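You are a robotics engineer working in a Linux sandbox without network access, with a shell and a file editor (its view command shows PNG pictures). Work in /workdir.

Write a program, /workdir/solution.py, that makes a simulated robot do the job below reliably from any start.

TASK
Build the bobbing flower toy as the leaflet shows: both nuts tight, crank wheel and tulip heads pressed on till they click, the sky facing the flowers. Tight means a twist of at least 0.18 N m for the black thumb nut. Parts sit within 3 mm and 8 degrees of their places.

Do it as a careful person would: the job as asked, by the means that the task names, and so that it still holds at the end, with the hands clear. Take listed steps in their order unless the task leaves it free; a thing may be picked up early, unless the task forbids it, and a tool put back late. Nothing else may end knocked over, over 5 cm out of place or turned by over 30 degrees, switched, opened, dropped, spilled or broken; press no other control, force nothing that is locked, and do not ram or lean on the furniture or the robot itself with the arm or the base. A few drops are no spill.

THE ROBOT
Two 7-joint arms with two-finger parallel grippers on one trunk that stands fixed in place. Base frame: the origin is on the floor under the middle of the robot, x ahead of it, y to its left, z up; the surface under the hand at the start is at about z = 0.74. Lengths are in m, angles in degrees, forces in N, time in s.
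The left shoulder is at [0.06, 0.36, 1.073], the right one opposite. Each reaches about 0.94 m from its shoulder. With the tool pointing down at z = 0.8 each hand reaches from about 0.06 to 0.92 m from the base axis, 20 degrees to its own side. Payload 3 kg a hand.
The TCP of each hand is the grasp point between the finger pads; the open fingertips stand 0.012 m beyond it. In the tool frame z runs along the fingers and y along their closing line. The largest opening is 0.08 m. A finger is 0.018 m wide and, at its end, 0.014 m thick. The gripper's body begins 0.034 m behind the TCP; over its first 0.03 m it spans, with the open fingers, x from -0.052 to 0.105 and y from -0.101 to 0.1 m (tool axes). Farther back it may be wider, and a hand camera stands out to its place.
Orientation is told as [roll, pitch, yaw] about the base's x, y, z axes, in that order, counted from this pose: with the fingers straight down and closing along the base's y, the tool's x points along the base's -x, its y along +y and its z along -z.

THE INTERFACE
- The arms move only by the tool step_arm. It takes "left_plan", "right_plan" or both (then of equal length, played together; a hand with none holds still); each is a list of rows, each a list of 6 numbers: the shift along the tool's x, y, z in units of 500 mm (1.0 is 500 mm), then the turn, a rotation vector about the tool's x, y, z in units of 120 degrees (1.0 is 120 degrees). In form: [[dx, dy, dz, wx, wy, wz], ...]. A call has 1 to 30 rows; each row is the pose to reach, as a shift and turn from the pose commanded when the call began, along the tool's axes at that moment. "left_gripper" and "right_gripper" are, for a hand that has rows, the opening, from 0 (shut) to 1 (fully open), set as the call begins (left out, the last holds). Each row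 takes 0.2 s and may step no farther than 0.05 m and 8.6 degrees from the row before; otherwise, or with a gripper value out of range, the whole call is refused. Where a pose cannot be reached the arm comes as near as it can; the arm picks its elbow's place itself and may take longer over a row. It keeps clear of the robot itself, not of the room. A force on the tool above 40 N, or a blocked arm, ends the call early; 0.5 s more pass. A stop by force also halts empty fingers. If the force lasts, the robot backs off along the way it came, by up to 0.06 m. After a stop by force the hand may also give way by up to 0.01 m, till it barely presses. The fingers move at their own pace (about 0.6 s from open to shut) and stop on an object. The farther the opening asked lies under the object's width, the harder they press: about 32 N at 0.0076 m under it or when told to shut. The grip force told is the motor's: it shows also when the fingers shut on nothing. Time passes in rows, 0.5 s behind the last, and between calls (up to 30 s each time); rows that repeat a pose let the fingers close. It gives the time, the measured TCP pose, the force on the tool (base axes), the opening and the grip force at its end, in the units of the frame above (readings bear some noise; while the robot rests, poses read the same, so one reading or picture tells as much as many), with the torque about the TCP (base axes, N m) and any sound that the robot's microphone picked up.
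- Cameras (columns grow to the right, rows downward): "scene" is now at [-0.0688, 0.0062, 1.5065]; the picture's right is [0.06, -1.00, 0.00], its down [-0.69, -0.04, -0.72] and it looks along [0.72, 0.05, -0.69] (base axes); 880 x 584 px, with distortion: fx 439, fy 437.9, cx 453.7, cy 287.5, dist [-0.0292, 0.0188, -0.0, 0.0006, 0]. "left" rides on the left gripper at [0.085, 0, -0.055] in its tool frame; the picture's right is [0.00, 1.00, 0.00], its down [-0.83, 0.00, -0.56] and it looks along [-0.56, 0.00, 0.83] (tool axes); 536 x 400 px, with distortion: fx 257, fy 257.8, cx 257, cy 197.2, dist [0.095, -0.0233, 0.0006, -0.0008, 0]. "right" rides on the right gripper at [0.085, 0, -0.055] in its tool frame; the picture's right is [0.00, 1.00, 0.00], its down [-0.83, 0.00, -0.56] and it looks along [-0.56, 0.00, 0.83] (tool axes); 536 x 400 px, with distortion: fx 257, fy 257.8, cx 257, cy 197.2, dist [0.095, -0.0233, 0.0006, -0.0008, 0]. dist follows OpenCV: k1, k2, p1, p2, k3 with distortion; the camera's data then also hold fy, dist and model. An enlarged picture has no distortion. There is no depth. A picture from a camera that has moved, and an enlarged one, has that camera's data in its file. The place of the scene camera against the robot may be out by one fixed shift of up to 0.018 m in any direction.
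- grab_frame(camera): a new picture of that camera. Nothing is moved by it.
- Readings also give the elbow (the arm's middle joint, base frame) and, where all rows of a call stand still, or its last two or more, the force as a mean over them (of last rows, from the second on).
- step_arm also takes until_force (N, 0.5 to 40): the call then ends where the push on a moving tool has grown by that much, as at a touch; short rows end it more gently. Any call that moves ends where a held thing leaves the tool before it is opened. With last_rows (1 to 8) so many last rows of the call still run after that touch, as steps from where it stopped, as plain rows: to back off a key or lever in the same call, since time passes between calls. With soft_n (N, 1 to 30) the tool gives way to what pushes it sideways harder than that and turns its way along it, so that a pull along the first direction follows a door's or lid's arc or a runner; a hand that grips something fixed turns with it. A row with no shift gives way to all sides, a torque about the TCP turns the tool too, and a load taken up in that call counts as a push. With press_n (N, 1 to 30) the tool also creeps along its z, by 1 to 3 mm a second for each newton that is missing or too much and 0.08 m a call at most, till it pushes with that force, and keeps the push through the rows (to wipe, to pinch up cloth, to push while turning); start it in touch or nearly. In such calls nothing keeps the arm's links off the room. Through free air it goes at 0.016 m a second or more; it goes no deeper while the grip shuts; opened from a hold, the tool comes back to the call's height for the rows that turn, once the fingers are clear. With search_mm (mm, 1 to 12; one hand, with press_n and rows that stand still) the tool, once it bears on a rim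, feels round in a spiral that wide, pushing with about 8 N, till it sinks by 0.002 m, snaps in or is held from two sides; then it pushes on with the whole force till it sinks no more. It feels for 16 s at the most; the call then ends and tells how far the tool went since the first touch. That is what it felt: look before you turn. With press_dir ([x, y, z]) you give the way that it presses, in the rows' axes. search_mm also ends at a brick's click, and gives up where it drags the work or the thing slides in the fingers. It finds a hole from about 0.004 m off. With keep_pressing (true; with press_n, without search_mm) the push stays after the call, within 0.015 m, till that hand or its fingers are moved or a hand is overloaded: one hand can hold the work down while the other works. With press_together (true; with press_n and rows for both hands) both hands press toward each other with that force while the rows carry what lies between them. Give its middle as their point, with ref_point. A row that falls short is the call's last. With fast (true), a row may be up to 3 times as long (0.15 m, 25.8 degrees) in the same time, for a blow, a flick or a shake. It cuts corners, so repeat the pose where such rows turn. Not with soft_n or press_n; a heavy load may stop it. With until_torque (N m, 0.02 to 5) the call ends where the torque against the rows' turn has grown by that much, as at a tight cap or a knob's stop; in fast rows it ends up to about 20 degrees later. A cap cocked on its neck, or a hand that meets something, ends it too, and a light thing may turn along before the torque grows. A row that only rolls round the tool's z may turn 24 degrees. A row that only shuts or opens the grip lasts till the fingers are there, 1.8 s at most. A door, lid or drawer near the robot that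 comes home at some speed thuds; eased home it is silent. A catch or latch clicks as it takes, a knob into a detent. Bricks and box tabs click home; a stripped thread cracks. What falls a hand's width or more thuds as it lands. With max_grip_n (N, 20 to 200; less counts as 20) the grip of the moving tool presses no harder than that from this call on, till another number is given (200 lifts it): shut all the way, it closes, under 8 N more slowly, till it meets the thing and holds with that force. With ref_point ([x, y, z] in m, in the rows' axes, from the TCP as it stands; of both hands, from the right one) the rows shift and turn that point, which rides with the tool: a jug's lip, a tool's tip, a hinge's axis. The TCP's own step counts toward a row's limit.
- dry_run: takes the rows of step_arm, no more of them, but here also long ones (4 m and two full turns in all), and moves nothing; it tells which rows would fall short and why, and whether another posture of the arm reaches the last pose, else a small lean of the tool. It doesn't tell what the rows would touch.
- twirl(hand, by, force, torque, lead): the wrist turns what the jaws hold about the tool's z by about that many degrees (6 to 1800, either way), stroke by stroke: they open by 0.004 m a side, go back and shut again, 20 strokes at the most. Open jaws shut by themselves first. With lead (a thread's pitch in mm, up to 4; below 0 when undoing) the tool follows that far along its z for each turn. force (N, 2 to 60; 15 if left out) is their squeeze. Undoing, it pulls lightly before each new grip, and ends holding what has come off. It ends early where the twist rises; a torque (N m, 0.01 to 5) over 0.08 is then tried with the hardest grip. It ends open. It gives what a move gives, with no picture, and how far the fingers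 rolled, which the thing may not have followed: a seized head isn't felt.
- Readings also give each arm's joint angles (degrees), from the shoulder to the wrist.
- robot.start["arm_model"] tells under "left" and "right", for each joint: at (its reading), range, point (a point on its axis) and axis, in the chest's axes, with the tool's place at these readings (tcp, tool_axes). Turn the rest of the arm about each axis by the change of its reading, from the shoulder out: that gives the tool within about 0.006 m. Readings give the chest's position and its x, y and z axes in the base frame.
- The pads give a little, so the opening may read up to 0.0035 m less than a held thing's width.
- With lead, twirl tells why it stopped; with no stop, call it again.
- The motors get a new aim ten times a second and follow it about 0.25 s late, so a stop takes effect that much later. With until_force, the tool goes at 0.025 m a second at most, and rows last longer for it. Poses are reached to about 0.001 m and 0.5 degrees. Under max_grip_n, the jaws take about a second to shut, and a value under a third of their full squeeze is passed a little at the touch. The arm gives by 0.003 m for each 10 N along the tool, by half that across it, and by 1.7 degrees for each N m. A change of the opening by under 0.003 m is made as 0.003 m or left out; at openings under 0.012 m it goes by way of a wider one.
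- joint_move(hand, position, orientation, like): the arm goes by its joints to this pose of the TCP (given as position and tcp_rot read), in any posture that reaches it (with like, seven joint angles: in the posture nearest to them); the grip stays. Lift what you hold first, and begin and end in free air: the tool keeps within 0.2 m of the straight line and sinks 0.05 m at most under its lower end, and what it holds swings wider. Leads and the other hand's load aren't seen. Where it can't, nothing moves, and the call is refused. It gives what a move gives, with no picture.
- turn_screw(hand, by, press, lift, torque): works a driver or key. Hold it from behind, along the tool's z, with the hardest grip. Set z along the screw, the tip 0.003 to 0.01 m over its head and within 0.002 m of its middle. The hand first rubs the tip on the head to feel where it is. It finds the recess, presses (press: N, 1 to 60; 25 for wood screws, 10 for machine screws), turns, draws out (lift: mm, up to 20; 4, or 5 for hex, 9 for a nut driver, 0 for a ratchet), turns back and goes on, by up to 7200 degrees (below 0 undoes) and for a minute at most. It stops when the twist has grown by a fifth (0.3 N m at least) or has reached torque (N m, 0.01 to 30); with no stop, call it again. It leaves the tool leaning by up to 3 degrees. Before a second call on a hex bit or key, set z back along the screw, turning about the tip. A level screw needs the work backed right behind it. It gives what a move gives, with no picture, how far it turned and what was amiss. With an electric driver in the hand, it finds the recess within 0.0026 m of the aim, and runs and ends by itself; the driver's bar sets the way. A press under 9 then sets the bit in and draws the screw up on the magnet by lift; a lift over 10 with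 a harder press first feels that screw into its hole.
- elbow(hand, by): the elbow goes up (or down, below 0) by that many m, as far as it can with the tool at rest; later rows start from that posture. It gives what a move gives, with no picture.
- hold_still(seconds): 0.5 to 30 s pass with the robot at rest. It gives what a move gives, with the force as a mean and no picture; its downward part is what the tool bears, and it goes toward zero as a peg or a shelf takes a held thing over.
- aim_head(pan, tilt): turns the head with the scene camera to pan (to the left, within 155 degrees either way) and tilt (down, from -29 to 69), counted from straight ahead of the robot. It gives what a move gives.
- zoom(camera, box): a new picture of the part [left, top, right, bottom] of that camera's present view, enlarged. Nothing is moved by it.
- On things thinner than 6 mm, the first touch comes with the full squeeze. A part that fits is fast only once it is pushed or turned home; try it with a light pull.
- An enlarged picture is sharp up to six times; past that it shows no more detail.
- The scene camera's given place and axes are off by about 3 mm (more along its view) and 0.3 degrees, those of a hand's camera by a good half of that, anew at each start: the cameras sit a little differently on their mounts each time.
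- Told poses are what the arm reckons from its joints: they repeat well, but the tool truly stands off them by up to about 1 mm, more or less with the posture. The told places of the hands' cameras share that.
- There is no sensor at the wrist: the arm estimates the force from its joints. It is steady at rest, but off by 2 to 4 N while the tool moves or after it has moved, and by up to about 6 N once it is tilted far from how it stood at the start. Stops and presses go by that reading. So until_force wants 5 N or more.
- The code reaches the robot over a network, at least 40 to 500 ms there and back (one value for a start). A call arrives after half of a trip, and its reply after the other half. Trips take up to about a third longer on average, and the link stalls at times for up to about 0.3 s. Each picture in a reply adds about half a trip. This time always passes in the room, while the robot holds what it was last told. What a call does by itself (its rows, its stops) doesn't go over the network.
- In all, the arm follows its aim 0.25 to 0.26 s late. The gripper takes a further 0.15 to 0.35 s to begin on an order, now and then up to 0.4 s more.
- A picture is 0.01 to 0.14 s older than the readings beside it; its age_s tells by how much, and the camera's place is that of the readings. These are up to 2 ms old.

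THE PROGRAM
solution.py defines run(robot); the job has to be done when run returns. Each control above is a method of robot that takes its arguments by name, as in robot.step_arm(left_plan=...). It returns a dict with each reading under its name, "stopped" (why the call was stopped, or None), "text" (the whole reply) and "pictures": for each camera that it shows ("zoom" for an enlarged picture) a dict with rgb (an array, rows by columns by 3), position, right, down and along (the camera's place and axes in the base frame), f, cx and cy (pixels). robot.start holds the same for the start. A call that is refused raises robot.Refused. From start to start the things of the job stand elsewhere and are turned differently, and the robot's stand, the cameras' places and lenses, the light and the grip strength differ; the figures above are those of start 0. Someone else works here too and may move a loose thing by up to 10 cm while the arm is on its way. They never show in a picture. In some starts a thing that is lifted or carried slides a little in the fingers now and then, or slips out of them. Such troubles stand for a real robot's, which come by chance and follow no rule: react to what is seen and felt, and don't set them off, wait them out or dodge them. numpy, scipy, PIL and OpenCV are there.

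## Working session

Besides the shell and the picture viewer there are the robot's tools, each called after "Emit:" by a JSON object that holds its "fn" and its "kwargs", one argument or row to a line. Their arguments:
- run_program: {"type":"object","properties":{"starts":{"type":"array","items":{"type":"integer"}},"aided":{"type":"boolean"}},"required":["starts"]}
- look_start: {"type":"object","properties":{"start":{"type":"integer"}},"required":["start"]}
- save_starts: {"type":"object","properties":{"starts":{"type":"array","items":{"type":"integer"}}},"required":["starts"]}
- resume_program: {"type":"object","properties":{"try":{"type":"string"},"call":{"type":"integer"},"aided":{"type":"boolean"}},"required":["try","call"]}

Start 0 reads:
time: 0.0
left_position: [0.546, 0.2814, 1.0866]
left_tcp_rot: [0.0, 0.0, 0.0]
left_contact_force: [0.0, 0.0, 0.0]
left_moment: [0.0, 0.0, 0.0]
left_opening: 0.0801
left_gripper_force: 0.1
left_joint angles: [5.5, -10.1, 3.5, 127.7, 0.6, 62.4, 8.7]
left_elbow: [0.0851, 0.353, 1.3991]
right_position: [0.6624, -0.1695, 1.1402]
right_tcp_rot: [0.0, 0.0, 0.0]
right_contact_force: [0.0, 0.0, 0.0]
right_moment: [0.0, 0.0, 0.0]
right_opening: 0.0801
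right_gripper_force: 0.1
right_joint angles: [13.0, 13.0, 5.2, 91.3, -1.2, 75.7, 18.3]
right_elbow: [0.2059, -0.3191, 1.362]
chest position: [0.0, -0.0001, 1.0732]
chest axes: [[1.0, 0.0, 0.0], [0.0, 1.0, 0.0], [0.0, 0.0, 1.0]]
head pan, tilt: [3.7, 43.7]
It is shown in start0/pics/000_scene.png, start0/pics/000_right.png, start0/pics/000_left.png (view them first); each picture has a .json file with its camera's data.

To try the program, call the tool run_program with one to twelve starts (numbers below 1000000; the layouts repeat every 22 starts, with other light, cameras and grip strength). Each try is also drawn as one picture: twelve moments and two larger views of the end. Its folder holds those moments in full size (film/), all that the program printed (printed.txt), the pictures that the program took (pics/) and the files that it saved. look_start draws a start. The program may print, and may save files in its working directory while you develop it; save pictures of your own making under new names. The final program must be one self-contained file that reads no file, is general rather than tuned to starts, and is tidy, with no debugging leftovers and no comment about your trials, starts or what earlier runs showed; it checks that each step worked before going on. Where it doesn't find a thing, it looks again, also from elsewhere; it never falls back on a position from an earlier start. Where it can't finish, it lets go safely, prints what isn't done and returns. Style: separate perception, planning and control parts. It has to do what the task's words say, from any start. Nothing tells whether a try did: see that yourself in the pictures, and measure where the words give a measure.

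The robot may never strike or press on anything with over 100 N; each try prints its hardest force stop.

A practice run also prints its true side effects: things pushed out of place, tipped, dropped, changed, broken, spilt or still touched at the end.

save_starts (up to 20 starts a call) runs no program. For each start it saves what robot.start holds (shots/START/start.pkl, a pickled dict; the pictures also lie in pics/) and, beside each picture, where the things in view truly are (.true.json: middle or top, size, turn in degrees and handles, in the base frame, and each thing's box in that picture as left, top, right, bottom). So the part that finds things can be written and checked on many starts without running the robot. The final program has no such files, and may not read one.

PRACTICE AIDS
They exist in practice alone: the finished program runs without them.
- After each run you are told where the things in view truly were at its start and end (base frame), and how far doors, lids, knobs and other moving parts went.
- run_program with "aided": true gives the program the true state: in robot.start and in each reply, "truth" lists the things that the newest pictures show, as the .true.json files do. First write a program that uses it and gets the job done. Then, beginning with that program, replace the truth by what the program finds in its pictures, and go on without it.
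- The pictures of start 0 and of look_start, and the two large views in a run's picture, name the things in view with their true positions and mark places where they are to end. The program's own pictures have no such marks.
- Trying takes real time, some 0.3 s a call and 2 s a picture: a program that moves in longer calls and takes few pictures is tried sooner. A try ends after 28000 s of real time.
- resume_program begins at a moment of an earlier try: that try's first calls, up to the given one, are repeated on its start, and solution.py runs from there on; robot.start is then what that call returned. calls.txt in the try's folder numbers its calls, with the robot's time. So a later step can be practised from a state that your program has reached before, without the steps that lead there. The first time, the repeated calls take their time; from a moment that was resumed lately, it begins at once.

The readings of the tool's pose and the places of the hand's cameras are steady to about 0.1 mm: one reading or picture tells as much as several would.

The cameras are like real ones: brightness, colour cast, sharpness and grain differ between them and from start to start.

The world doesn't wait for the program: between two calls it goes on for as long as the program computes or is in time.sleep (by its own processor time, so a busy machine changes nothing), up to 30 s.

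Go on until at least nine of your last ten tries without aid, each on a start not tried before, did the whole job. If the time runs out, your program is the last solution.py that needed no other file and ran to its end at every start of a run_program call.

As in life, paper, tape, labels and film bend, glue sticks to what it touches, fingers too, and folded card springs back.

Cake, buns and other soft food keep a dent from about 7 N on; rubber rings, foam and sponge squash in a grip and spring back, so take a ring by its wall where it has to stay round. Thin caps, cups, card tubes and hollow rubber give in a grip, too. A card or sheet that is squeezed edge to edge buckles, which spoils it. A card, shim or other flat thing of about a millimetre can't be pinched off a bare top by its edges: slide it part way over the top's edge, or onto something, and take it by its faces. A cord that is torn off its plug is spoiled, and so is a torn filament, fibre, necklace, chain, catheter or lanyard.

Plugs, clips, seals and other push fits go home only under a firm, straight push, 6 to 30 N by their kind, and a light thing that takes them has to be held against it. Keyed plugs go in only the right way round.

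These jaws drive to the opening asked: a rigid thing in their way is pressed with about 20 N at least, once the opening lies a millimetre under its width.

```bash
cd /workdir; ls -laR . | head -50; cat start0/pics/*.json
```

```text
.:
total 16
drwxr-xr-x  4 agent agent 4096 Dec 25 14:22 .
drwxr-xr-x 22 root  root  4096 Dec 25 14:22 ..
drwxr-xr-x  2 agent agent 4096 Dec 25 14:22 pics
drwxr-xr-x  3 agent agent 4096 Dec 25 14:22 start0

./pics:
total 8
drwxr-xr-x 2 agent agent 4096 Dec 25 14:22 .
drwxr-xr-x 4 agent agent 4096 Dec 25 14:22 ..

./start0:
total 12
drwxr-xr-x 3 agent agent 4096 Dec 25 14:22 .
drwxr-xr-x 4 agent agent 4096 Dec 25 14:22 ..
drwxr-xr-x 2 agent agent 4096 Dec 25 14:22 pics

./start0/pics:
total 1336
drwxr-xr-x 2 agent agent   4096 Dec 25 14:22 .
drwxr-xr-x 3 agent agent   4096 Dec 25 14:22 ..
-rw-r--r-- 1 agent agent    272 Jan  1  1970 000_left.json
-rw-r--r-- 1 agent agent 313533 Jan  1  1970 000_left.png
-rw-r--r-- 1 agent agent    272 Jan  1  1970 000_right.json
-rw-r--r-- 1 agent agent 287402 Jan  1  1970 000_right.png
-rw-r--r-- 1 agent agent    275 Jan  1  1970 000_scene.json
-rw-r--r-- 1 agent agent 739861 Jan  1  1970 000_scene.png
{"position": [0.4612, 0.2817, 1.1407], "right": [0.0004, 1.0, 0.0021], "down": [0.8259, -0.0015, 0.5637], "along": [0.5637, 0.0014, -0.826], "f": 257.0, "cx": 257.0, "cy": 197.2, "fy": 257.8, "dist": [0.095, -0.0233, 0.0006, -0.0008, 0], "model": "radial", "age_s": 0.045}{"position": [0.5771, -0.169, 1.1952], "right": [-0.0004, 1.0, 0.0006], "down": [0.826, -0.0001, 0.5638], "along": [0.5638, 0.0007, -0.826], "f": 257.0, "cx": 257.0, "cy": 197.2, "fy": 257.8, "dist": [0.095, -0.0233, 0.0006, -0.0008, 0], "model": "radial", "age_s": 0.051}{"position": [-0.0688, 0.0062, 1.5065], "right": [0.0645, -0.9979, 0.0],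 "down": [-0.6891, -0.0446, -0.7233], "along": [0.7218, 0.0467, -0.6906], "f": 439.0, "cx": 453.7, "cy": 287.5, "fy": 437.9, "dist": [-0.0292, 0.0188, -0.0, 0.0006, 0], "model": "radial", "age_s": 0.022}
```

View /workdir/start0/pics/000_scene.png

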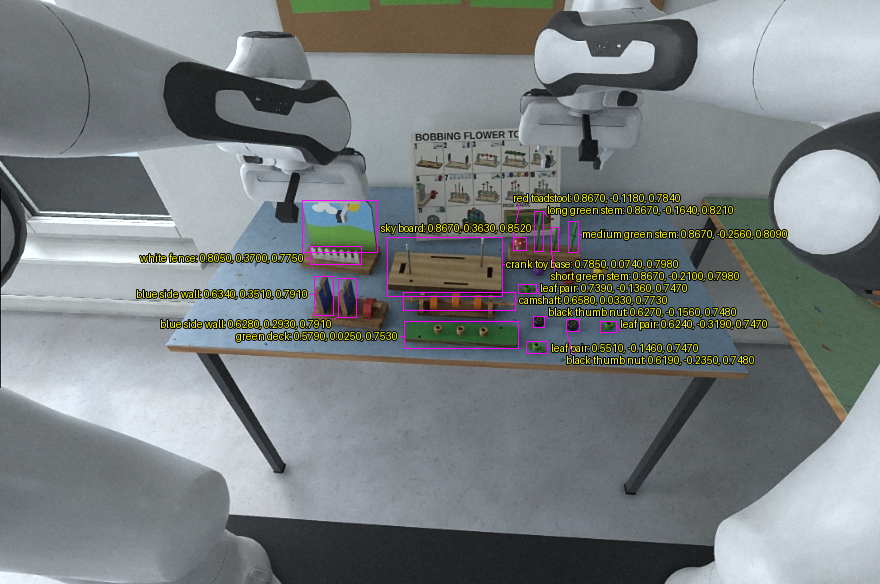

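View /workdir/start0/pics/000_right.png

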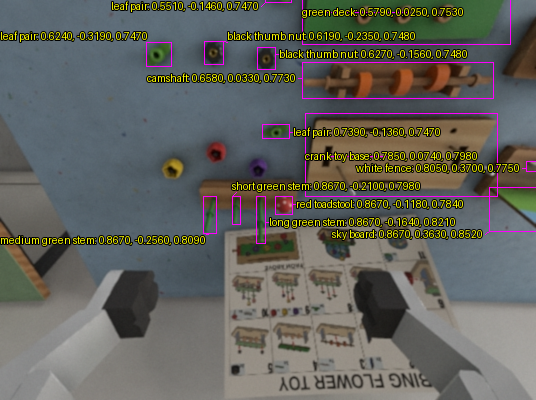

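View /workdir/start0/pics/000_left.png

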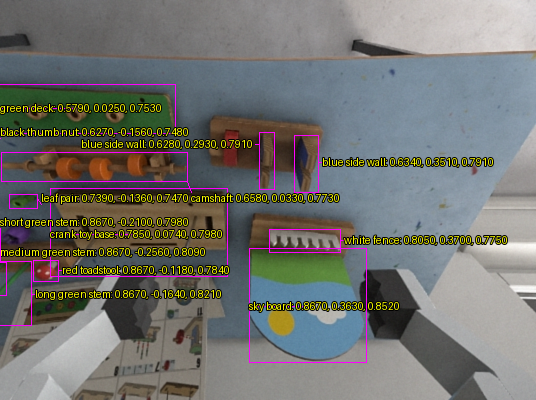

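Emit:
{"fn": "save_starts", "kwargs": {
  "starts": [0,1,2,3,4,5,6,7,8,9,10,11,12,13,14,15,16,17,18,19]
}}

```text
shots/0: start.pkl, pics/000_scene.true.json, pics/000_right.true.json, pics/000_left.true.json
shots/1: start.pkl, pics/000_scene.true.json, pics/000_right.true.json, pics/000_left.true.json
shots/2: start.pkl, pics/000_scene.true.json, pics/000_right.true.json, pics/000_left.true.json
shots/3: start.pkl, pics/000_scene.true.json, pics/000_right.true.json, pics/000_left.true.json
shots/4: start.pkl, pics/000_scene.true.json, pics/000_right.true.json, pics/000_left.true.json
shots/5: start.pkl, pics/000_scene.true.json, pics/000_right.true.json, pics/000_left.true.json
shots/6: start.pkl, pics/000_scene.true.json, pics/000_right.true.json, pics/000_left.true.json
shots/7: start.pkl, pics/000_scene.true.json, pics/000_right.true.json, pics/000_left.true.json
shots/8: start.pkl, pics/000_scene.true.json, pics/000_right.true.json, pics/000_left.true.json
shots/9: start.pkl, pics/000_scene.true.json, pics/000_right.true.json, pics/000_left.true.json
shots/10: start.pkl, pics/000_scene.true.json, pics/000_right.true.json, pics/000_left.true.json
shots/11: start.pkl, pics/000_scene.true.json, pics/000_right.true.json, pics/000_left.true.json
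shots/12: start.pkl, pics/000_scene.true.json, pics/000_right.true.json, pics/000_left.true.json
shots/13: start.pkl, pics/000_scene.true.json, pics/000_right.true.json, pics/000_left.true.json
shots/14: start.pkl, pics/000_scene.true.json, pics/000_right.true.json, pics/000_left.true.json
shots/15: start.pkl, pics/000_scene.true.json, pics/000_right.true.json, pics/000_left.true.json
shots/16: start.pkl, pics/000_scene.true.json, pics/000_right.true.json, pics/000_left.true.json
shots/17: start.pkl, pics/000_scene.true.json, pics/000_right.true.json, pics/000_left.true.json
shots/18: start.pkl, pics/000_scene.true.json, pics/000_right.true.json, pics/000_left.true.json
shots/19: start.pkl, pics/000_scene.true.json, pics/000_right.true.json, pics/000_left.true.json
```

```bash
cd /workdir; nproc; free -g; python3 -c "import numpy, scipy, cv2, PIL, sys; print(sys.version, numpy.__version__, scipy.__version__, cv2.__version__, PIL.__version__)"; pip list 2>/dev/null | head -50
```

```text
2
               total        used        free      shared  buff/cache   available
Mem:               3           0           3           0           0           3
Swap:              0           0           0
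3.13.15 (main, Aug  5 2026, 12:25:43) [GCC 15.3.0] 2.3.5 1.16.1 4.12.0 12.3.0
```

```bash
cd /workdir; ls -R shots/0; cat shots/0/pics/000_scene.true.json; python3 -c "
import pickle
d=pickle.load(open('shots/0/start.pkl','rb'))
for k,v in d.items():
    if k=='pictures':
        for c,p in v.items(): print(c,{a:(b.shape if hasattr(b,'shape') and b.ndim>1 else b) for a,b in p.items()})
    else: print(k,':',v)
"
```

```text
shots/0:
pics
start.pkl

shots/0/pics:
000_left.json
000_left.png
000_left.true.json
000_right.json
000_right.png
000_right.true.json
000_scene.json
000_scene.png
000_scene.true.json
{"time_s": 0.0, "things": [{"name": "crank toy base", "centre": [0.785, 0.074, 0.798], "size": [0.29, 0.132, 0.117], "yaw": -91.0, "tilt": 0, "foot_top_z": [0.74, 0.857], "box": [387, 237, 502, 296]}, {"name": "blue side wall", "centre": [0.634, 0.351, 0.791], "size": [0.012, 0.056, 0.086], "yaw": -95.0, "tilt": 0, "foot_top_z": [0.748, 0.834], "box": [314, 276, 333, 315]}, {"name": "blue side wall", "centre": [0.628, 0.293, 0.791], "size": [0.012, 0.056, 0.086], "yaw": -95.0, "tilt": 0, "foot_top_z": [0.748, 0.834], "box": [338, 278, 356, 317]}, {"name": "camshaft", "centre": [0.658, 0.033, 0.773], "size": [0.041, 0.043, 0.268], "yaw": 99.0, "tilt": 90, "foot_top_z": [0.753, 0.794], "box": [403, 292, 515, 310]}, {"name": "green deck", "centre": [0.579, 0.025, 0.753], "size": [0.256, 0.056, 0.026], "yaw": -91.0, "tilt": 0, "foot_top_z": [0.74, 0.766], "box": [404, 321, 518, 348]}, {"name": "medium green stem", "centre": [0.867, -0.256, 0.809], "size": [0.015, 0.015, 0.122], "yaw": -90.0, "tilt": 0, "foot_top_z": [0.748, 0.87], "box": [568, 221, 578, 252]}, {"name": "leaf pair", "centre": [0.739, -0.136, 0.747], "size": [0.048, 0.018, 0.015], "yaw": -75.0, "tilt": 0, "foot_top_z":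 [0.74, 0.755], "box": [518, 284, 536, 293]}, {"name": "long green stem", "centre": [0.867, -0.164, 0.821], "size": [0.015, 0.015, 0.146], "yaw": -90.0, "tilt": 0, "foot_top_z": [0.748, 0.894], "box": [534, 211, 543, 251]}, {"name": "leaf pair", "centre": [0.551, -0.146, 0.747], "size": [0.048, 0.018, 0.015], "yaw": -109.0, "tilt": 0, "foot_top_z": [0.74, 0.755], "box": [526, 341, 547, 353]}, {"name": "short green stem", "centre": [0.867, -0.21, 0.798], "size": [0.015, 0.015, 0.1], "yaw": -90.0, "tilt": 0, "foot_top_z": [0.748, 0.848], "box": [551, 227, 558, 251]}, {"name": "leaf pair", "centre": [0.624, -0.319, 0.747], "size": [0.048, 0.018, 0.015], "yaw": -56.0, "tilt": 0, "foot_top_z": [0.74, 0.755], "box": [600, 321, 616, 332]}, {"name": "red toadstool", "centre": [0.867, -0.118, 0.784], "size": [0.034, 0.034, 0.048], "yaw": -90.0, "tilt": 0, "foot_top_z": [0.76, 0.808], "box": [513, 237, 526, 250]}, {"name": "white fence", "centre": [0.805, 0.37, 0.775], "size": [0.132, 0.006, 0.054], "yaw": -97.0, "tilt": 0, "foot_top_z": [0.748, 0.802], "box": [310, 246, 361, 264]}, {"name": "sky board", "centre": [0.867, 0.363, 0.852], "size": [0.19, 0.006, 0.207], "yaw": -97.0, "tilt": 4, "foot_top_z": [0.749, 0.956], "box": [302, 200, 377, 252]}, {"name": "black thumb nut", "centre": [0.627, -0.156, 0.748], "size": [0.027, 0.027, 0.016], "yaw": -71.0, "tilt": 0, "foot_top_z": [0.74, 0.756], "box": [533, 316, 544, 327]}, {"name": "black thumb nut", "centre": [0.619, -0.235, 0.748], "size": [0.027, 0.027, 0.016], "yaw": -107.0, "tilt": 0, "foot_top_z": [0.74, 0.756], "box": [566, 319, 579, 331]}]}stopped : None
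text : time: 0.0
left_position: [0.546, 0.2814, 1.0866]
left_tcp_rot: [0.0, 0.0, 0.0]
left_contact_force: [0.0, 0.0, 0.0]
left_moment: [0.0, 0.0, 0.0]
left_opening: 0.0801
left_gripper_force: 0.1
left_joint angles: [5.5, -10.1, 3.5, 127.7, 0.6, 62.4, 8.7]
left_elbow: [0.0851, 0.353, 1.3991]
right_position: [0.6624, -0.1695, 1.1402]
right_tcp_rot: [0.0, 0.0, 0.0]
right_contact_force: [0.0, 0.0, 0.0]
right_moment: [0.0, 0.0, 0.0]
right_opening: 0.0801
right_gripper_force: 0.1
right_joint angles: [13.0, 13.0, 5.2, 91.3, -1.2, 75.7, 18.3]
right_elbow: [0.2059, -0.3191, 1.362]
chest position: [0.0, -0.0001, 1.0732]
chest axes: [[1.0, 0.0, 0.0], [0.0, 1.0, 0.0], [0.0, 0.0, 1.0]]
head pan, tilt: [3.7, 43.7]
time : 0.0
left_position : [0.546, 0.2814, 1.0866]
left_tcp_rot : [0.0, 0.0, 0.0]
left_contact_force : [0.0, 0.0, 0.0]
left_moment : [0.0, 0.0, 0.0]
left_opening : 0.0801
left_gripper_force : 0.1
left_joint angles : [5.5, -10.1, 3.5, 127.7, 0.6, 62.4, 8.7]
left_elbow : [0.0851, 0.353, 1.3991]
right_position : [0.6624, -0.1695, 1.1402]
right_tcp_rot : [0.0, 0.0, 0.0]
right_contact_force : [0.0, 0.0, 0.0]
right_moment : [0.0, 0.0, 0.0]
right_opening : 0.0801
right_gripper_force : 0.1
right_joint angles : [13.0, 13.0, 5.2, 91.3, -1.2, 75.7, 18.3]
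right_elbow : [0.2059, -0.3191, 1.362]
chest position : [0.0, -0.0001, 1.0732]
chest axes : [[1.0, 0.0, 0.0], [0.0, 1.0, 0.0], [0.0, 0.0, 1.0]]
head pan, tilt : [3.7, 43.7]
scene {'position': array([-0.0688,  0.0062,  1.5065]), 'right': array([ 0.0645, -0.9979,  0.    ]), 'down': array([-0.6891, -0.0446, -0.7233]), 'along': array([ 0.7218,  0.0467, -0.6906]), 'f': 439.0, 'cx': 453.7, 'cy': 287.5, 'fy': 437.9, 'dist': array([-0.0292,  0.0188, -0.    ,  0.0006,  0.    ]), 'model': 'radial', 'age_s': 0.022, 'rgb': (584, 880, 3)}
right {'position': array([ 0.5771, -0.169 ,  1.1952]), 'right': array([-4.e-04,  1.e+00,  6.e-04]), 'down': array([ 8.260e-01, -1.000e-04,  5.638e-01]), 'along': array([ 5.638e-01,  7.000e-04, -8.260e-01]), 'f': 257.0, 'cx': 257.0, 'cy': 197.2, 'fy': 257.8, 'dist': array([ 0.095 , -0.0233,  0.0006, -0.0008,  0.    ]), 'model': 'radial', 'age_s': 0.051, 'rgb': (400, 536, 3)}
left {'position': array([0.4612, 0.2817, 1.1407]), 'right': array([4.0e-04, 1.0e+00, 2.1e-03]), 'down': array([ 0.8259, -0.0015,  0.5637]), 'along': array([ 0.5637,  0.0014, -0.826 ]), 'f': 257.0, 'cx': 257.0, 'cy': 197.2, 'fy': 257.8, 'dist': array([ 0.095 , -0.0233,  0.0006, -0.0008,  0.    ]), 'model': 'radial', 'age_s': 0.045, 'rgb': (400, 536, 3)}
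arm_model : {'left': {'at': [5.54, -10.14, 3.51, 127.75, 0.64, 62.39, 8.65], 'range': [[-164.0, 164.0], [-99.0, 99.0], [-164.0, 164.0], [6.0, 174.0], [-164.0, 164.0], [-33.0, 179.0], [-209.0, 119.0]], 'point': [[0.06, 0.36, 0.0], [0.06, 0.36, 0.0], [0.0046, 0.3654, 0.3111], [0.0848, 0.3525, 0.3256], [0.4588, 0.2945, 0.2206], [0.4588, 0.2945, 0.2206], [0.5458, 0.2813, 0.1136]], 'axis': [[0.0, 0.0, -1.0], [0.0966, 0.9953, 0.0], [0.1752, -0.017, -0.9844], [0.1563, 0.9877, 0.0108], [-0.8759, 0.1336, 0.4637], [0.1512, 0.9885, 0.0008], [0.0002, -0.0009, 1.0]], 'slides': [False, False, False, False, False, False, False], 'tcp': [0.5458, 0.2814, 0.0136], 'tool_axes': [[-1.0, 0.0007, 0.0002], [0.0007, 1.0, 0.0009], [-0.0002, 0.0009, -1.0]]}, 'right': {'at': [12.96, 13.03, 5.18, 91.35, -1.22, 75.69, 18.31], 'range': [[-164.0, 164.0], [-99.0, 99.0], [-164.0, 164.0], [6.0, 174.0], [-164.0, 164.0], [-33.0, 179.0], [-209.0, 119.0]], 'point': [[0.06, -0.36, 0.0], [0.06, -0.36, 0.0], [0.1294, -0.344, 0.3079], [0.2058, -0.3188, 0.2893], [0.5789, -0.1971, 0.2742], [0.5789, -0.1971, 0.2742], [0.6624, -0.1695, 0.1672]], 'axis': [[0.0, 0.0, 1.0], [-0.2243, 0.9745, 0.0], [0.2198, 0.0506, 0.9742], [-0.3092, 0.9508, 0.0204], [0.9198, 0.3044, -0.2475], [-0.3142, 0.9493, -0.0003], [-0.0002, -0.0004, -1.0]], 'slides': [False, False, False, False, False, False, False], 'tcp': [0.6624, -0.1696, 0.0672], 'tool_axes': [[-1.0, -0.0002, 0.0002], [-0.0002, 1.0, -0.0004], [-0.0002, -0.0004, -1.0]]}}
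```

Emit:
{"fn": "save_starts", "kwargs": {
  "starts": [20,21,22,23]
}}

```text
shots/20: start.pkl, pics/000_scene.true.json, pics/000_right.true.json, pics/000_left.true.json
shots/21: start.pkl, pics/000_scene.true.json, pics/000_right.true.json, pics/000_left.true.json
shots/22: start.pkl, pics/000_scene.true.json, pics/000_right.true.json, pics/000_left.true.json
shots/23: start.pkl, pics/000_scene.true.json, pics/000_right.true.json, pics/000_left.true.json
```

```bash
cd /workdir; cat > solution.py <<'EOF'
import numpy as np
from PIL import Image
def run(robot):
    r = robot.zoom(camera="scene", box=[405,122,570,245])
    p = r["pictures"]["zoom"]
    print({k:(v.shape if hasattr(v,'shape') and v.ndim>1 else v) for k,v in p.items()})
    print(r["text"])
    for b in ([410,135,490,190],[480,135,560,190],[410,170,490,240],[480,170,570,240],[290,190,400,270],[300,260,400,335],[380,230,520,355],[495,195,625,290],[500,270,630,360]):
        r = robot.zoom(camera="scene", box=b)
        print(r["pictures"]["zoom"]["rgb"].shape, r["pictures"]["zoom"]["f"])
    print([a for a in dir(robot) if not a.startswith('_')])
EOF
python3 - <<'EOF'
from PIL import Image
import pickle
ims=[]
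for s in range(24):
    d=pickle.load(open(f'/workdir/shots/{s}/start.pkl','rb'))
    ims.append(Image.fromarray(d['pictures']['scene']['rgb']))
    print(s, ims[-1].size, d['pictures']['scene']['f'], d['pictures']['right']['f'],d['pictures']['right']['rgb'].shape, d['left_position'], d['right_position'], d['chest position'], d['head pan, tilt'])
for k in range(2):
    W=Image.new('RGB',(4*500,3*340))
    for i in range(12):
        W.paste(ims[k*12+i].crop((190,80,690,420)),((i%4)*500,(i//4)*340))
    W.save(f'/workdir/pics/m{k}.png')
EOF
```

```text
0 (880, 584) 439.0 257.0 (400, 536, 3) [0.546, 0.2814, 1.0866] [0.6624, -0.1695, 1.1402] [0.0, -0.0001, 1.0732] [3.7, 43.7]
1 (880, 584) 446.1 257.0 (400, 536, 3) [0.4856, 0.2381, 1.1229] [0.5795, -0.1365, 1.1095] [-0.0, 0.0, 1.073] [1.2, 44.0]
2 (880, 584) 375.2 257.0 (400, 536, 3) [0.5311, 0.3014, 1.056] [0.6638, -0.1682, 1.0434] [0.0, -0.0, 1.073] [-7.4, 33.9]
3 (880, 584) 374.7 257.0 (400, 536, 3) [0.5449, 0.3678, 1.0401] [0.5517, -0.2115, 1.0741] [-0.0001, -0.0, 1.073] [4.1, 43.5]
4 (880, 584) 350.0 257.0 (400, 536, 3) [0.5813, 0.3817, 1.042] [0.4807, -0.1956, 1.1359] [-0.0001, -0.0001, 1.073] [-0.9, 43.7]
5 (880, 584) 363.4 257.0 (400, 536, 3) [0.4847, 0.3334, 1.0806] [0.5271, -0.1894, 1.0506] [-0.0, 0.0, 1.073] [5.9, 43.9]
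6 (880, 584) 420.3 257.0 (400, 536, 3) [0.4572, 0.2609, 1.1092] [0.4845, -0.1763, 1.0409] [0.0002, -0.0001, 1.073] [1.7, 42.8]
7 (880, 584) 432.8 257.0 (400, 536, 3) [0.5272, 0.3033, 1.0638] [0.5216, -0.0932, 1.1123] [-0.0002, 0.0, 1.073] [3.1, 43.4]
8 (880, 584) 472.7 257.0 (400, 536, 3) [0.5962, 0.3075, 1.0349] [0.5209, -0.1145, 1.0904] [-0.0001, 0.0, 1.0728] [1.6, 43.4]
9 (880, 584) 399.5 257.0 (400, 536, 3) [0.4835, 0.2999, 1.0653] [0.6108, -0.2154, 1.0643] [-0.0002, -0.0001, 1.0731] [2.1, 43.4]
10 (880, 584) 359.2 257.0 (400, 536, 3) [0.5, 0.2069, 1.0324] [0.5188, -0.185, 1.0755] [0.0, -0.0, 1.073] [5.4, 44.1]
11 (880, 584) 362.3 257.0 (400, 536, 3) [0.4998, 0.2507, 1.1022] [0.6147, -0.2038, 1.0817] [0.0001, 0.0, 1.073] [6.4, 44.4]
12 (880, 584) 480.9 257.0 (400, 536, 3) [0.4671, 0.2916, 1.0413] [0.6354, -0.1305, 1.0655] [-0.0001, -0.0001, 1.073] [1.1, 43.1]
13 (880, 584) 457.3 257.0 (400, 536, 3) [0.5187, 0.2521, 1.1318] [0.5099, -0.1617, 1.0719] [-0.0001, 0.0001, 1.073] [3.8, 44.8]
14 (880, 584) 357.1 257.0 (400, 536, 3) [0.5306, 0.3406, 1.1258] [0.6701, -0.1931, 1.0545] [0.0001, -0.0001, 1.0729] [5.1, 43.4]
15 (880, 584) 361.9 257.0 (400, 536, 3) [0.4794, 0.3433, 1.057] [0.5664, -0.1489, 1.0726] [-0.0, -0.0001, 1.0729] [6.1, 44.5]
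16 (880, 584) 479.4 257.0 (400, 536, 3) [0.6248, 0.3007, 1.1021] [0.5571, -0.1611, 1.0332] [0.0001, 0.0, 1.0729] [-1.3, 44.0]
17 (880, 584) 366.9 257.0 (400, 536, 3) [0.5029, 0.2708, 1.0613] [0.5039, -0.1206, 1.0472] [-0.0, -0.0001, 1.0731] [4.2, 44.1]
18 (880, 584) 405.4 257.0 (400, 536, 3) [0.4726, 0.3079, 1.1211] [0.6364, -0.1346, 1.0914] [0.0, -0.0002, 1.0729] [3.5, 43.7]
19 (880, 584) 359.7 257.0 (400, 536, 3) [0.4292, 0.2917, 1.1071] [0.6588, -0.218, 1.0535] [-0.0002, 0.0, 1.0729] [-1.3, 43.7]
20 (880, 584) 475.1 257.0 (400, 536, 3) [0.5464, 0.2688, 1.1225] [0.5388, -0.2004, 1.04] [-0.0001, -0.0001, 1.0729] [-0.2, 43.6]
21 (880, 584) 440.5 257.0 (400, 536, 3) [0.4538, 0.2539, 1.1302] [0.6325, -0.1525, 1.0698] [0.0001, -0.0002, 1.073] [-2.8, 44.0]
22 (880, 584) 380.1 257.0 (400, 536, 3) [0.503, 0.3273, 1.1274] [0.5526, -0.1017, 1.0938] [-0.0001, -0.0001, 1.073] [-3.2, 44.3]
23 (880, 584) 476.2 257.0 (400, 536, 3) [0.4724, 0.2737, 1.1349] [0.5685, -0.1297, 1.0528] [0.0, -0.0, 1.0729] [4.9, 44.1]
```

Emit:
{"fn": "run_program", "kwargs": {
  "starts": [0]
}}

```text
start 0: the program ran to its end; ended at 4 s after 10 calls; force stops 0; side effects: none; picture: runs/003_start0/film.png
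truly, at the start (base frame, m): crank toy base middle [0.785, 0.074, 0.798], turned -91.0 degrees; blue side wall middle [0.634, 0.351, 0.791], turned -95.0 degrees; blue side wall middle [0.628, 0.293, 0.791], turned -95.0 degrees; camshaft middle [0.658, 0.033, 0.773], turned 99.0 degrees; green deck middle [0.579, 0.025, 0.753], turned -91.0 degrees; medium green stem middle [0.867, -0.256, 0.809], turned -90.0 degrees; leaf pair middle [0.739, -0.136, 0.747], turned -75.0 degrees; long green stem middle [0.867, -0.164, 0.821], turned -90.0 degrees; leaf pair middle [0.551, -0.146, 0.747], turned -109.0 degrees; short green stem middle [0.867, -0.21, 0.798], turned -90.0 degrees; leaf pair middle [0.624, -0.319, 0.747], turned -56.0 degrees; red toadstool middle [0.867, -0.118, 0.784], turned -90.0 degrees; white fence middle [0.805, 0.37, 0.775], turned -97.0 degrees; sky board middle [0.867, 0.363, 0.852], turned -97.0 degrees; black thumb nut middle [0.627, -0.156, 0.748], turned -71.0 degrees; black thumb nut middle [0.619, -0.235, 0.748], turned -107.0 degrees
truly, at the end (base frame, m): crank toy base middle [0.785, 0.074, 0.798], turned -91.0 degrees; blue side wall middle [0.634, 0.351, 0.791], turned -95.0 degrees; blue side wall middle [0.628, 0.293, 0.791], turned -95.0 degrees; camshaft middle [0.658, 0.033, 0.773], turned 99.0 degrees; green deck middle [0.579, 0.025, 0.753], turned -91.0 degrees; medium green stem middle [0.867, -0.256, 0.809], turned -90.0 degrees; leaf pair middle [0.739, -0.136, 0.747], turned -75.0 degrees; long green stem middle [0.867, -0.164, 0.821], turned -90.0 degrees; leaf pair middle [0.551, -0.146, 0.747], turned -109.0 degrees; short green stem middle [0.867, -0.21, 0.798], turned -90.0 degrees; leaf pair middle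 [0.624, -0.319, 0.747], turned -56.0 degrees; red toadstool middle [0.867, -0.118, 0.784], turned -90.0 degrees; white fence middle [0.805, 0.37, 0.775], turned -97.0 degrees; sky board middle [0.867, 0.363, 0.852], turned -97.0 degrees; black thumb nut middle [0.627, -0.156, 0.748], turned -71.0 degrees; black thumb nut middle [0.619, -0.235, 0.748], turned -107.0 degrees
{'position': array([-0.0688,  0.0062,  1.5065]), 'right': array([ 0.0645, -0.9979,  0.    ]), 'down': array([-0.6891, -0.0446, -0.7233]), 'along': array([ 0.7218,  0.0467, -0.6906]), 'f': 2052.3, 'cx': 281.2, 'cy': 779.5, 'age_s': 0.036, 'rgb': (580, 880, 3)}
4.67 times; it has an f, cx and cy of its own
(580, 880, 3) 4583.1
(580, 880, 3) 4576.2
(580, 880, 3) 3615.7
(580, 880, 3) 3607.2
(580, 880, 3) 3154.4
(580, 880, 3) 3376.8
(580, 880, 3) 2029.2
(580, 880, 3) 2663.8
(580, 880, 3) 2810.3
['Refused', 'start']
```

```bash
cd /workdir; ls -R runs/003_start0 | head -60; cat runs/003_start0/calls.txt
```

```text
runs/003_start0:
calls.txt
film
film.png
pics
printed.txt
solution.py

runs/003_start0/film:
00_0s.png
01_0s.png
02_0s.png
03_0s.png
04_0s.png
05_0s.png
06_4s.png
07_4s.png
08_4s.png
09_4s.png
10_4s.png
11_4s.png

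runs/003_start0/pics:
000_left.json
000_left.png
000_right.json
000_right.png
000_scene.json
000_scene.png
001_zoom.json
001_zoom.png
002_zoom.json
002_zoom.png
003_zoom.json
003_zoom.png
004_zoom.json
004_zoom.png
005_zoom.json
005_zoom.png
006_zoom.json
006_zoom.png
007_zoom.json
007_zoom.png
008_zoom.json
008_zoom.png
009_zoom.json
009_zoom.png
010_zoom.json
010_zoom.png
1 0.2 s zoom
2 0.6 s zoom
3 0.9 s zoom
4 1.3 s zoom
5 1.7 s zoom
6 2.1 s zoom
7 2.5 s zoom
8 2.9 s zoom
9 3.2 s zoom
10 3.6 s zoom
```

View /workdir/pics/m0.png

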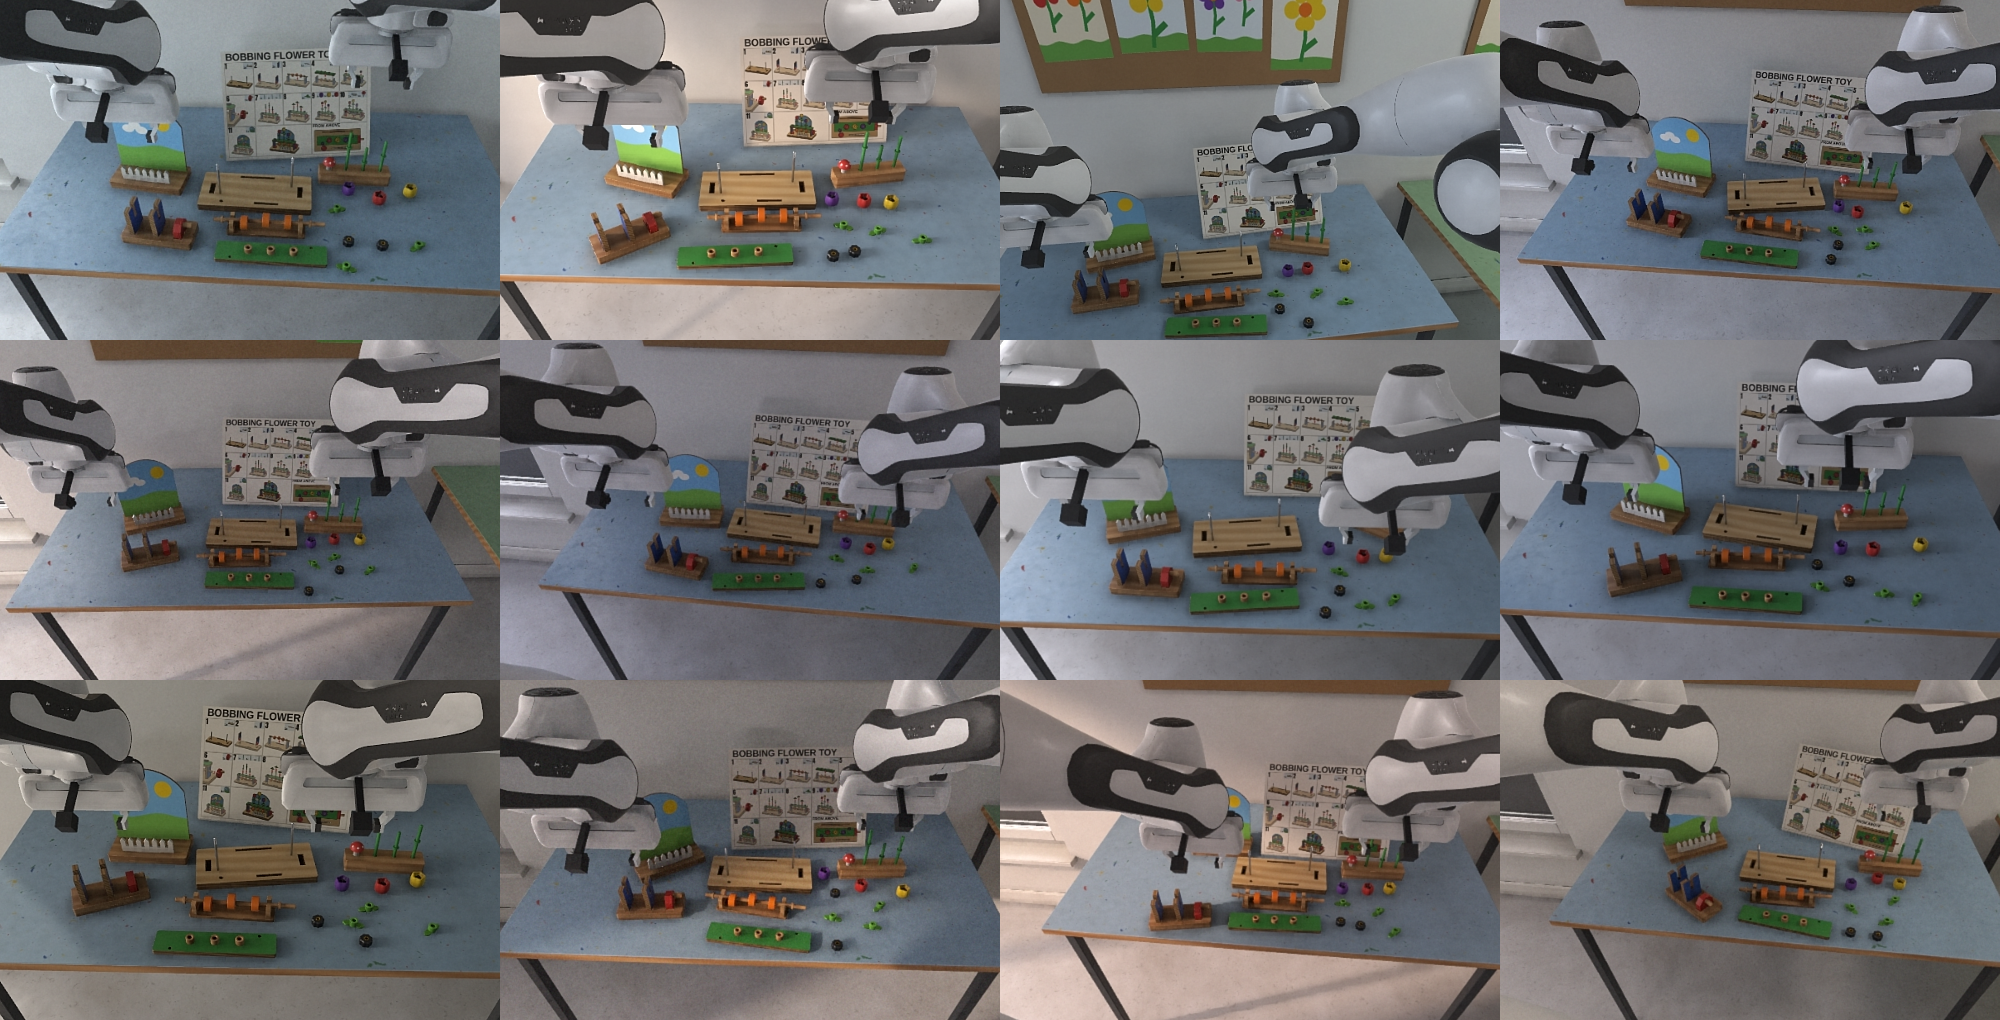

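View /workdir/runs/003_start0/film.png

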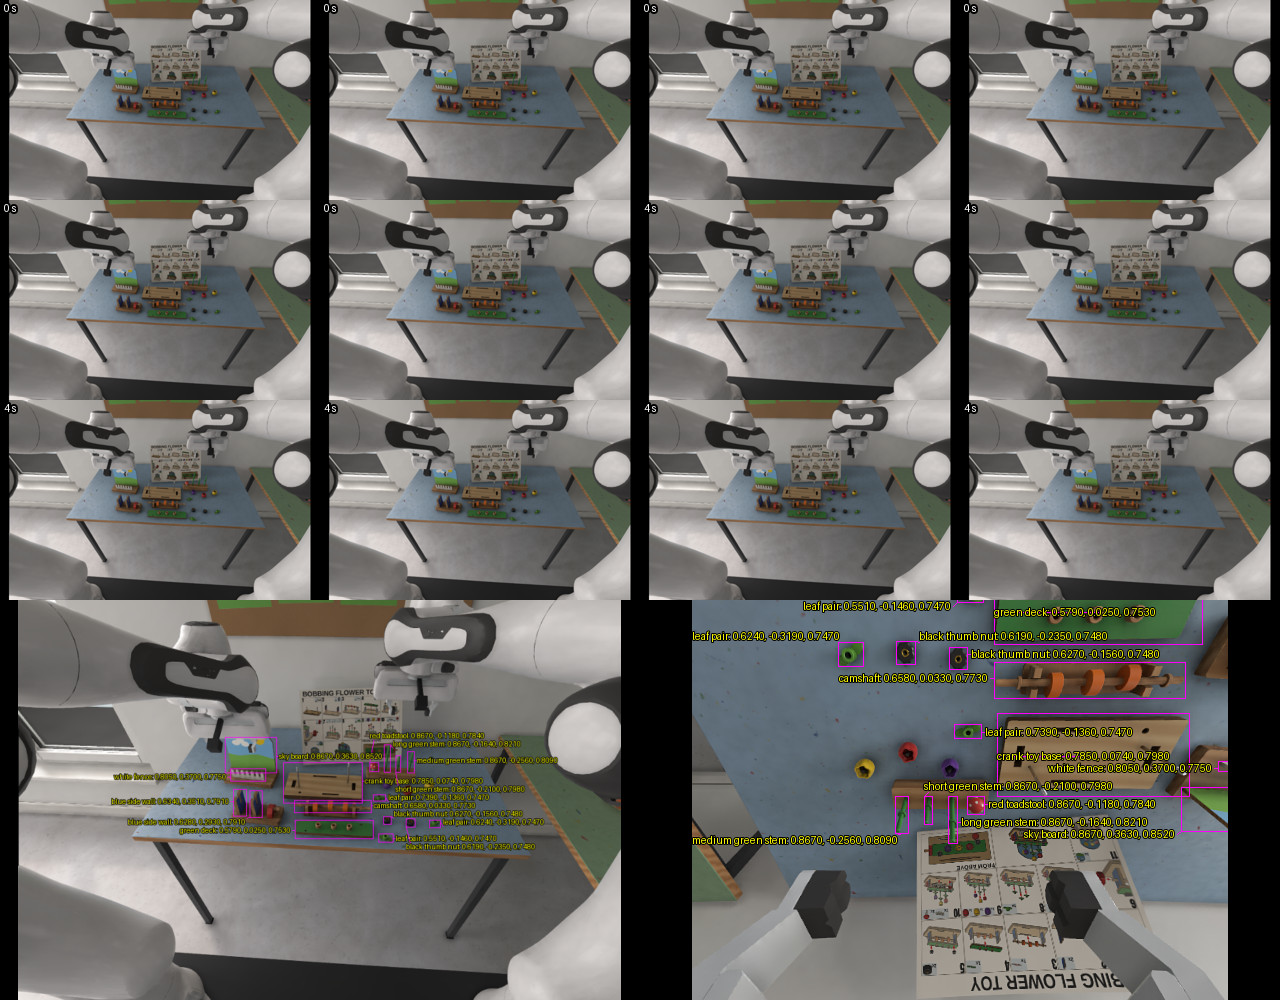

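View /workdir/runs/003_start0/pics/001_zoom.png

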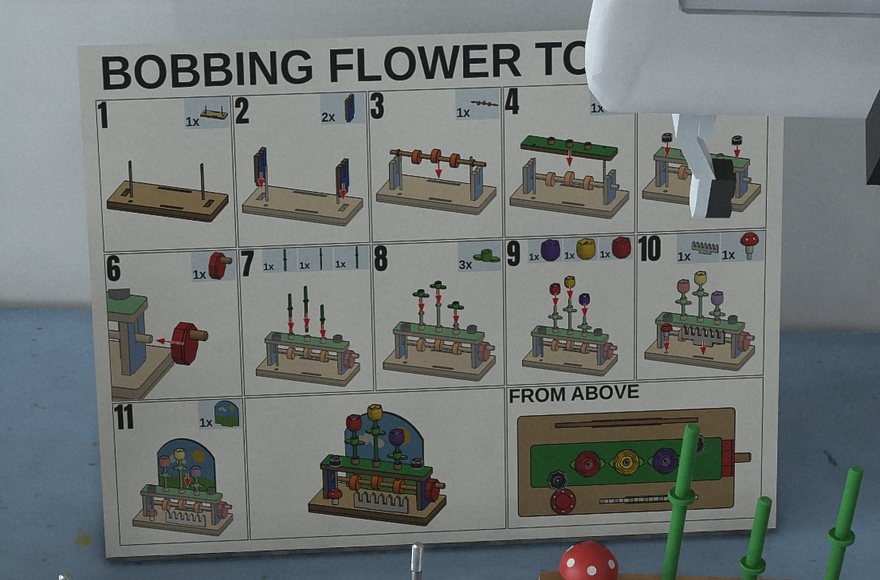

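View /workdir/runs/003_start0/pics/008_zoom.png

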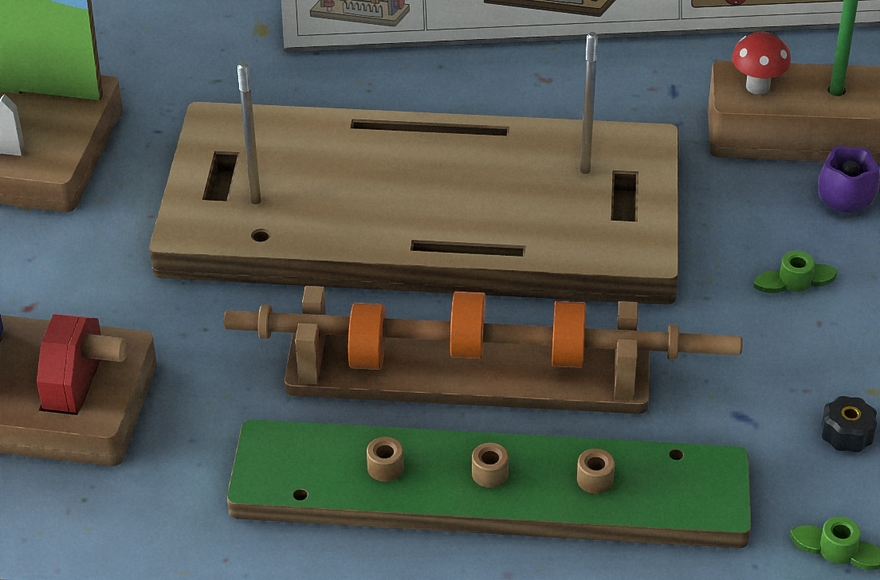

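```bash
cd /workdir; python3 - <<'EOF'
from PIL import Image
def mont(fs,out,cols=2):
    ims=[Image.open(f) for f in fs]
    w,h=ims[0].size
    W=Image.new('RGB',(cols*w,((len(ims)+cols-1)//cols)*h))
    for i,im in enumerate(ims): W.paste(im,((i%cols)*w,(i//cols)*h))
    W.save(out)
mont([f'runs/003_start0/pics/{i:03d}_zoom.png' for i in (2,3,4,5)],'pics/a.png')
mont([f'runs/003_start0/pics/{i:03d}_zoom.png' for i in (6,7,9,10)],'pics/b.png')
EOF
```

```text
(no output)
```

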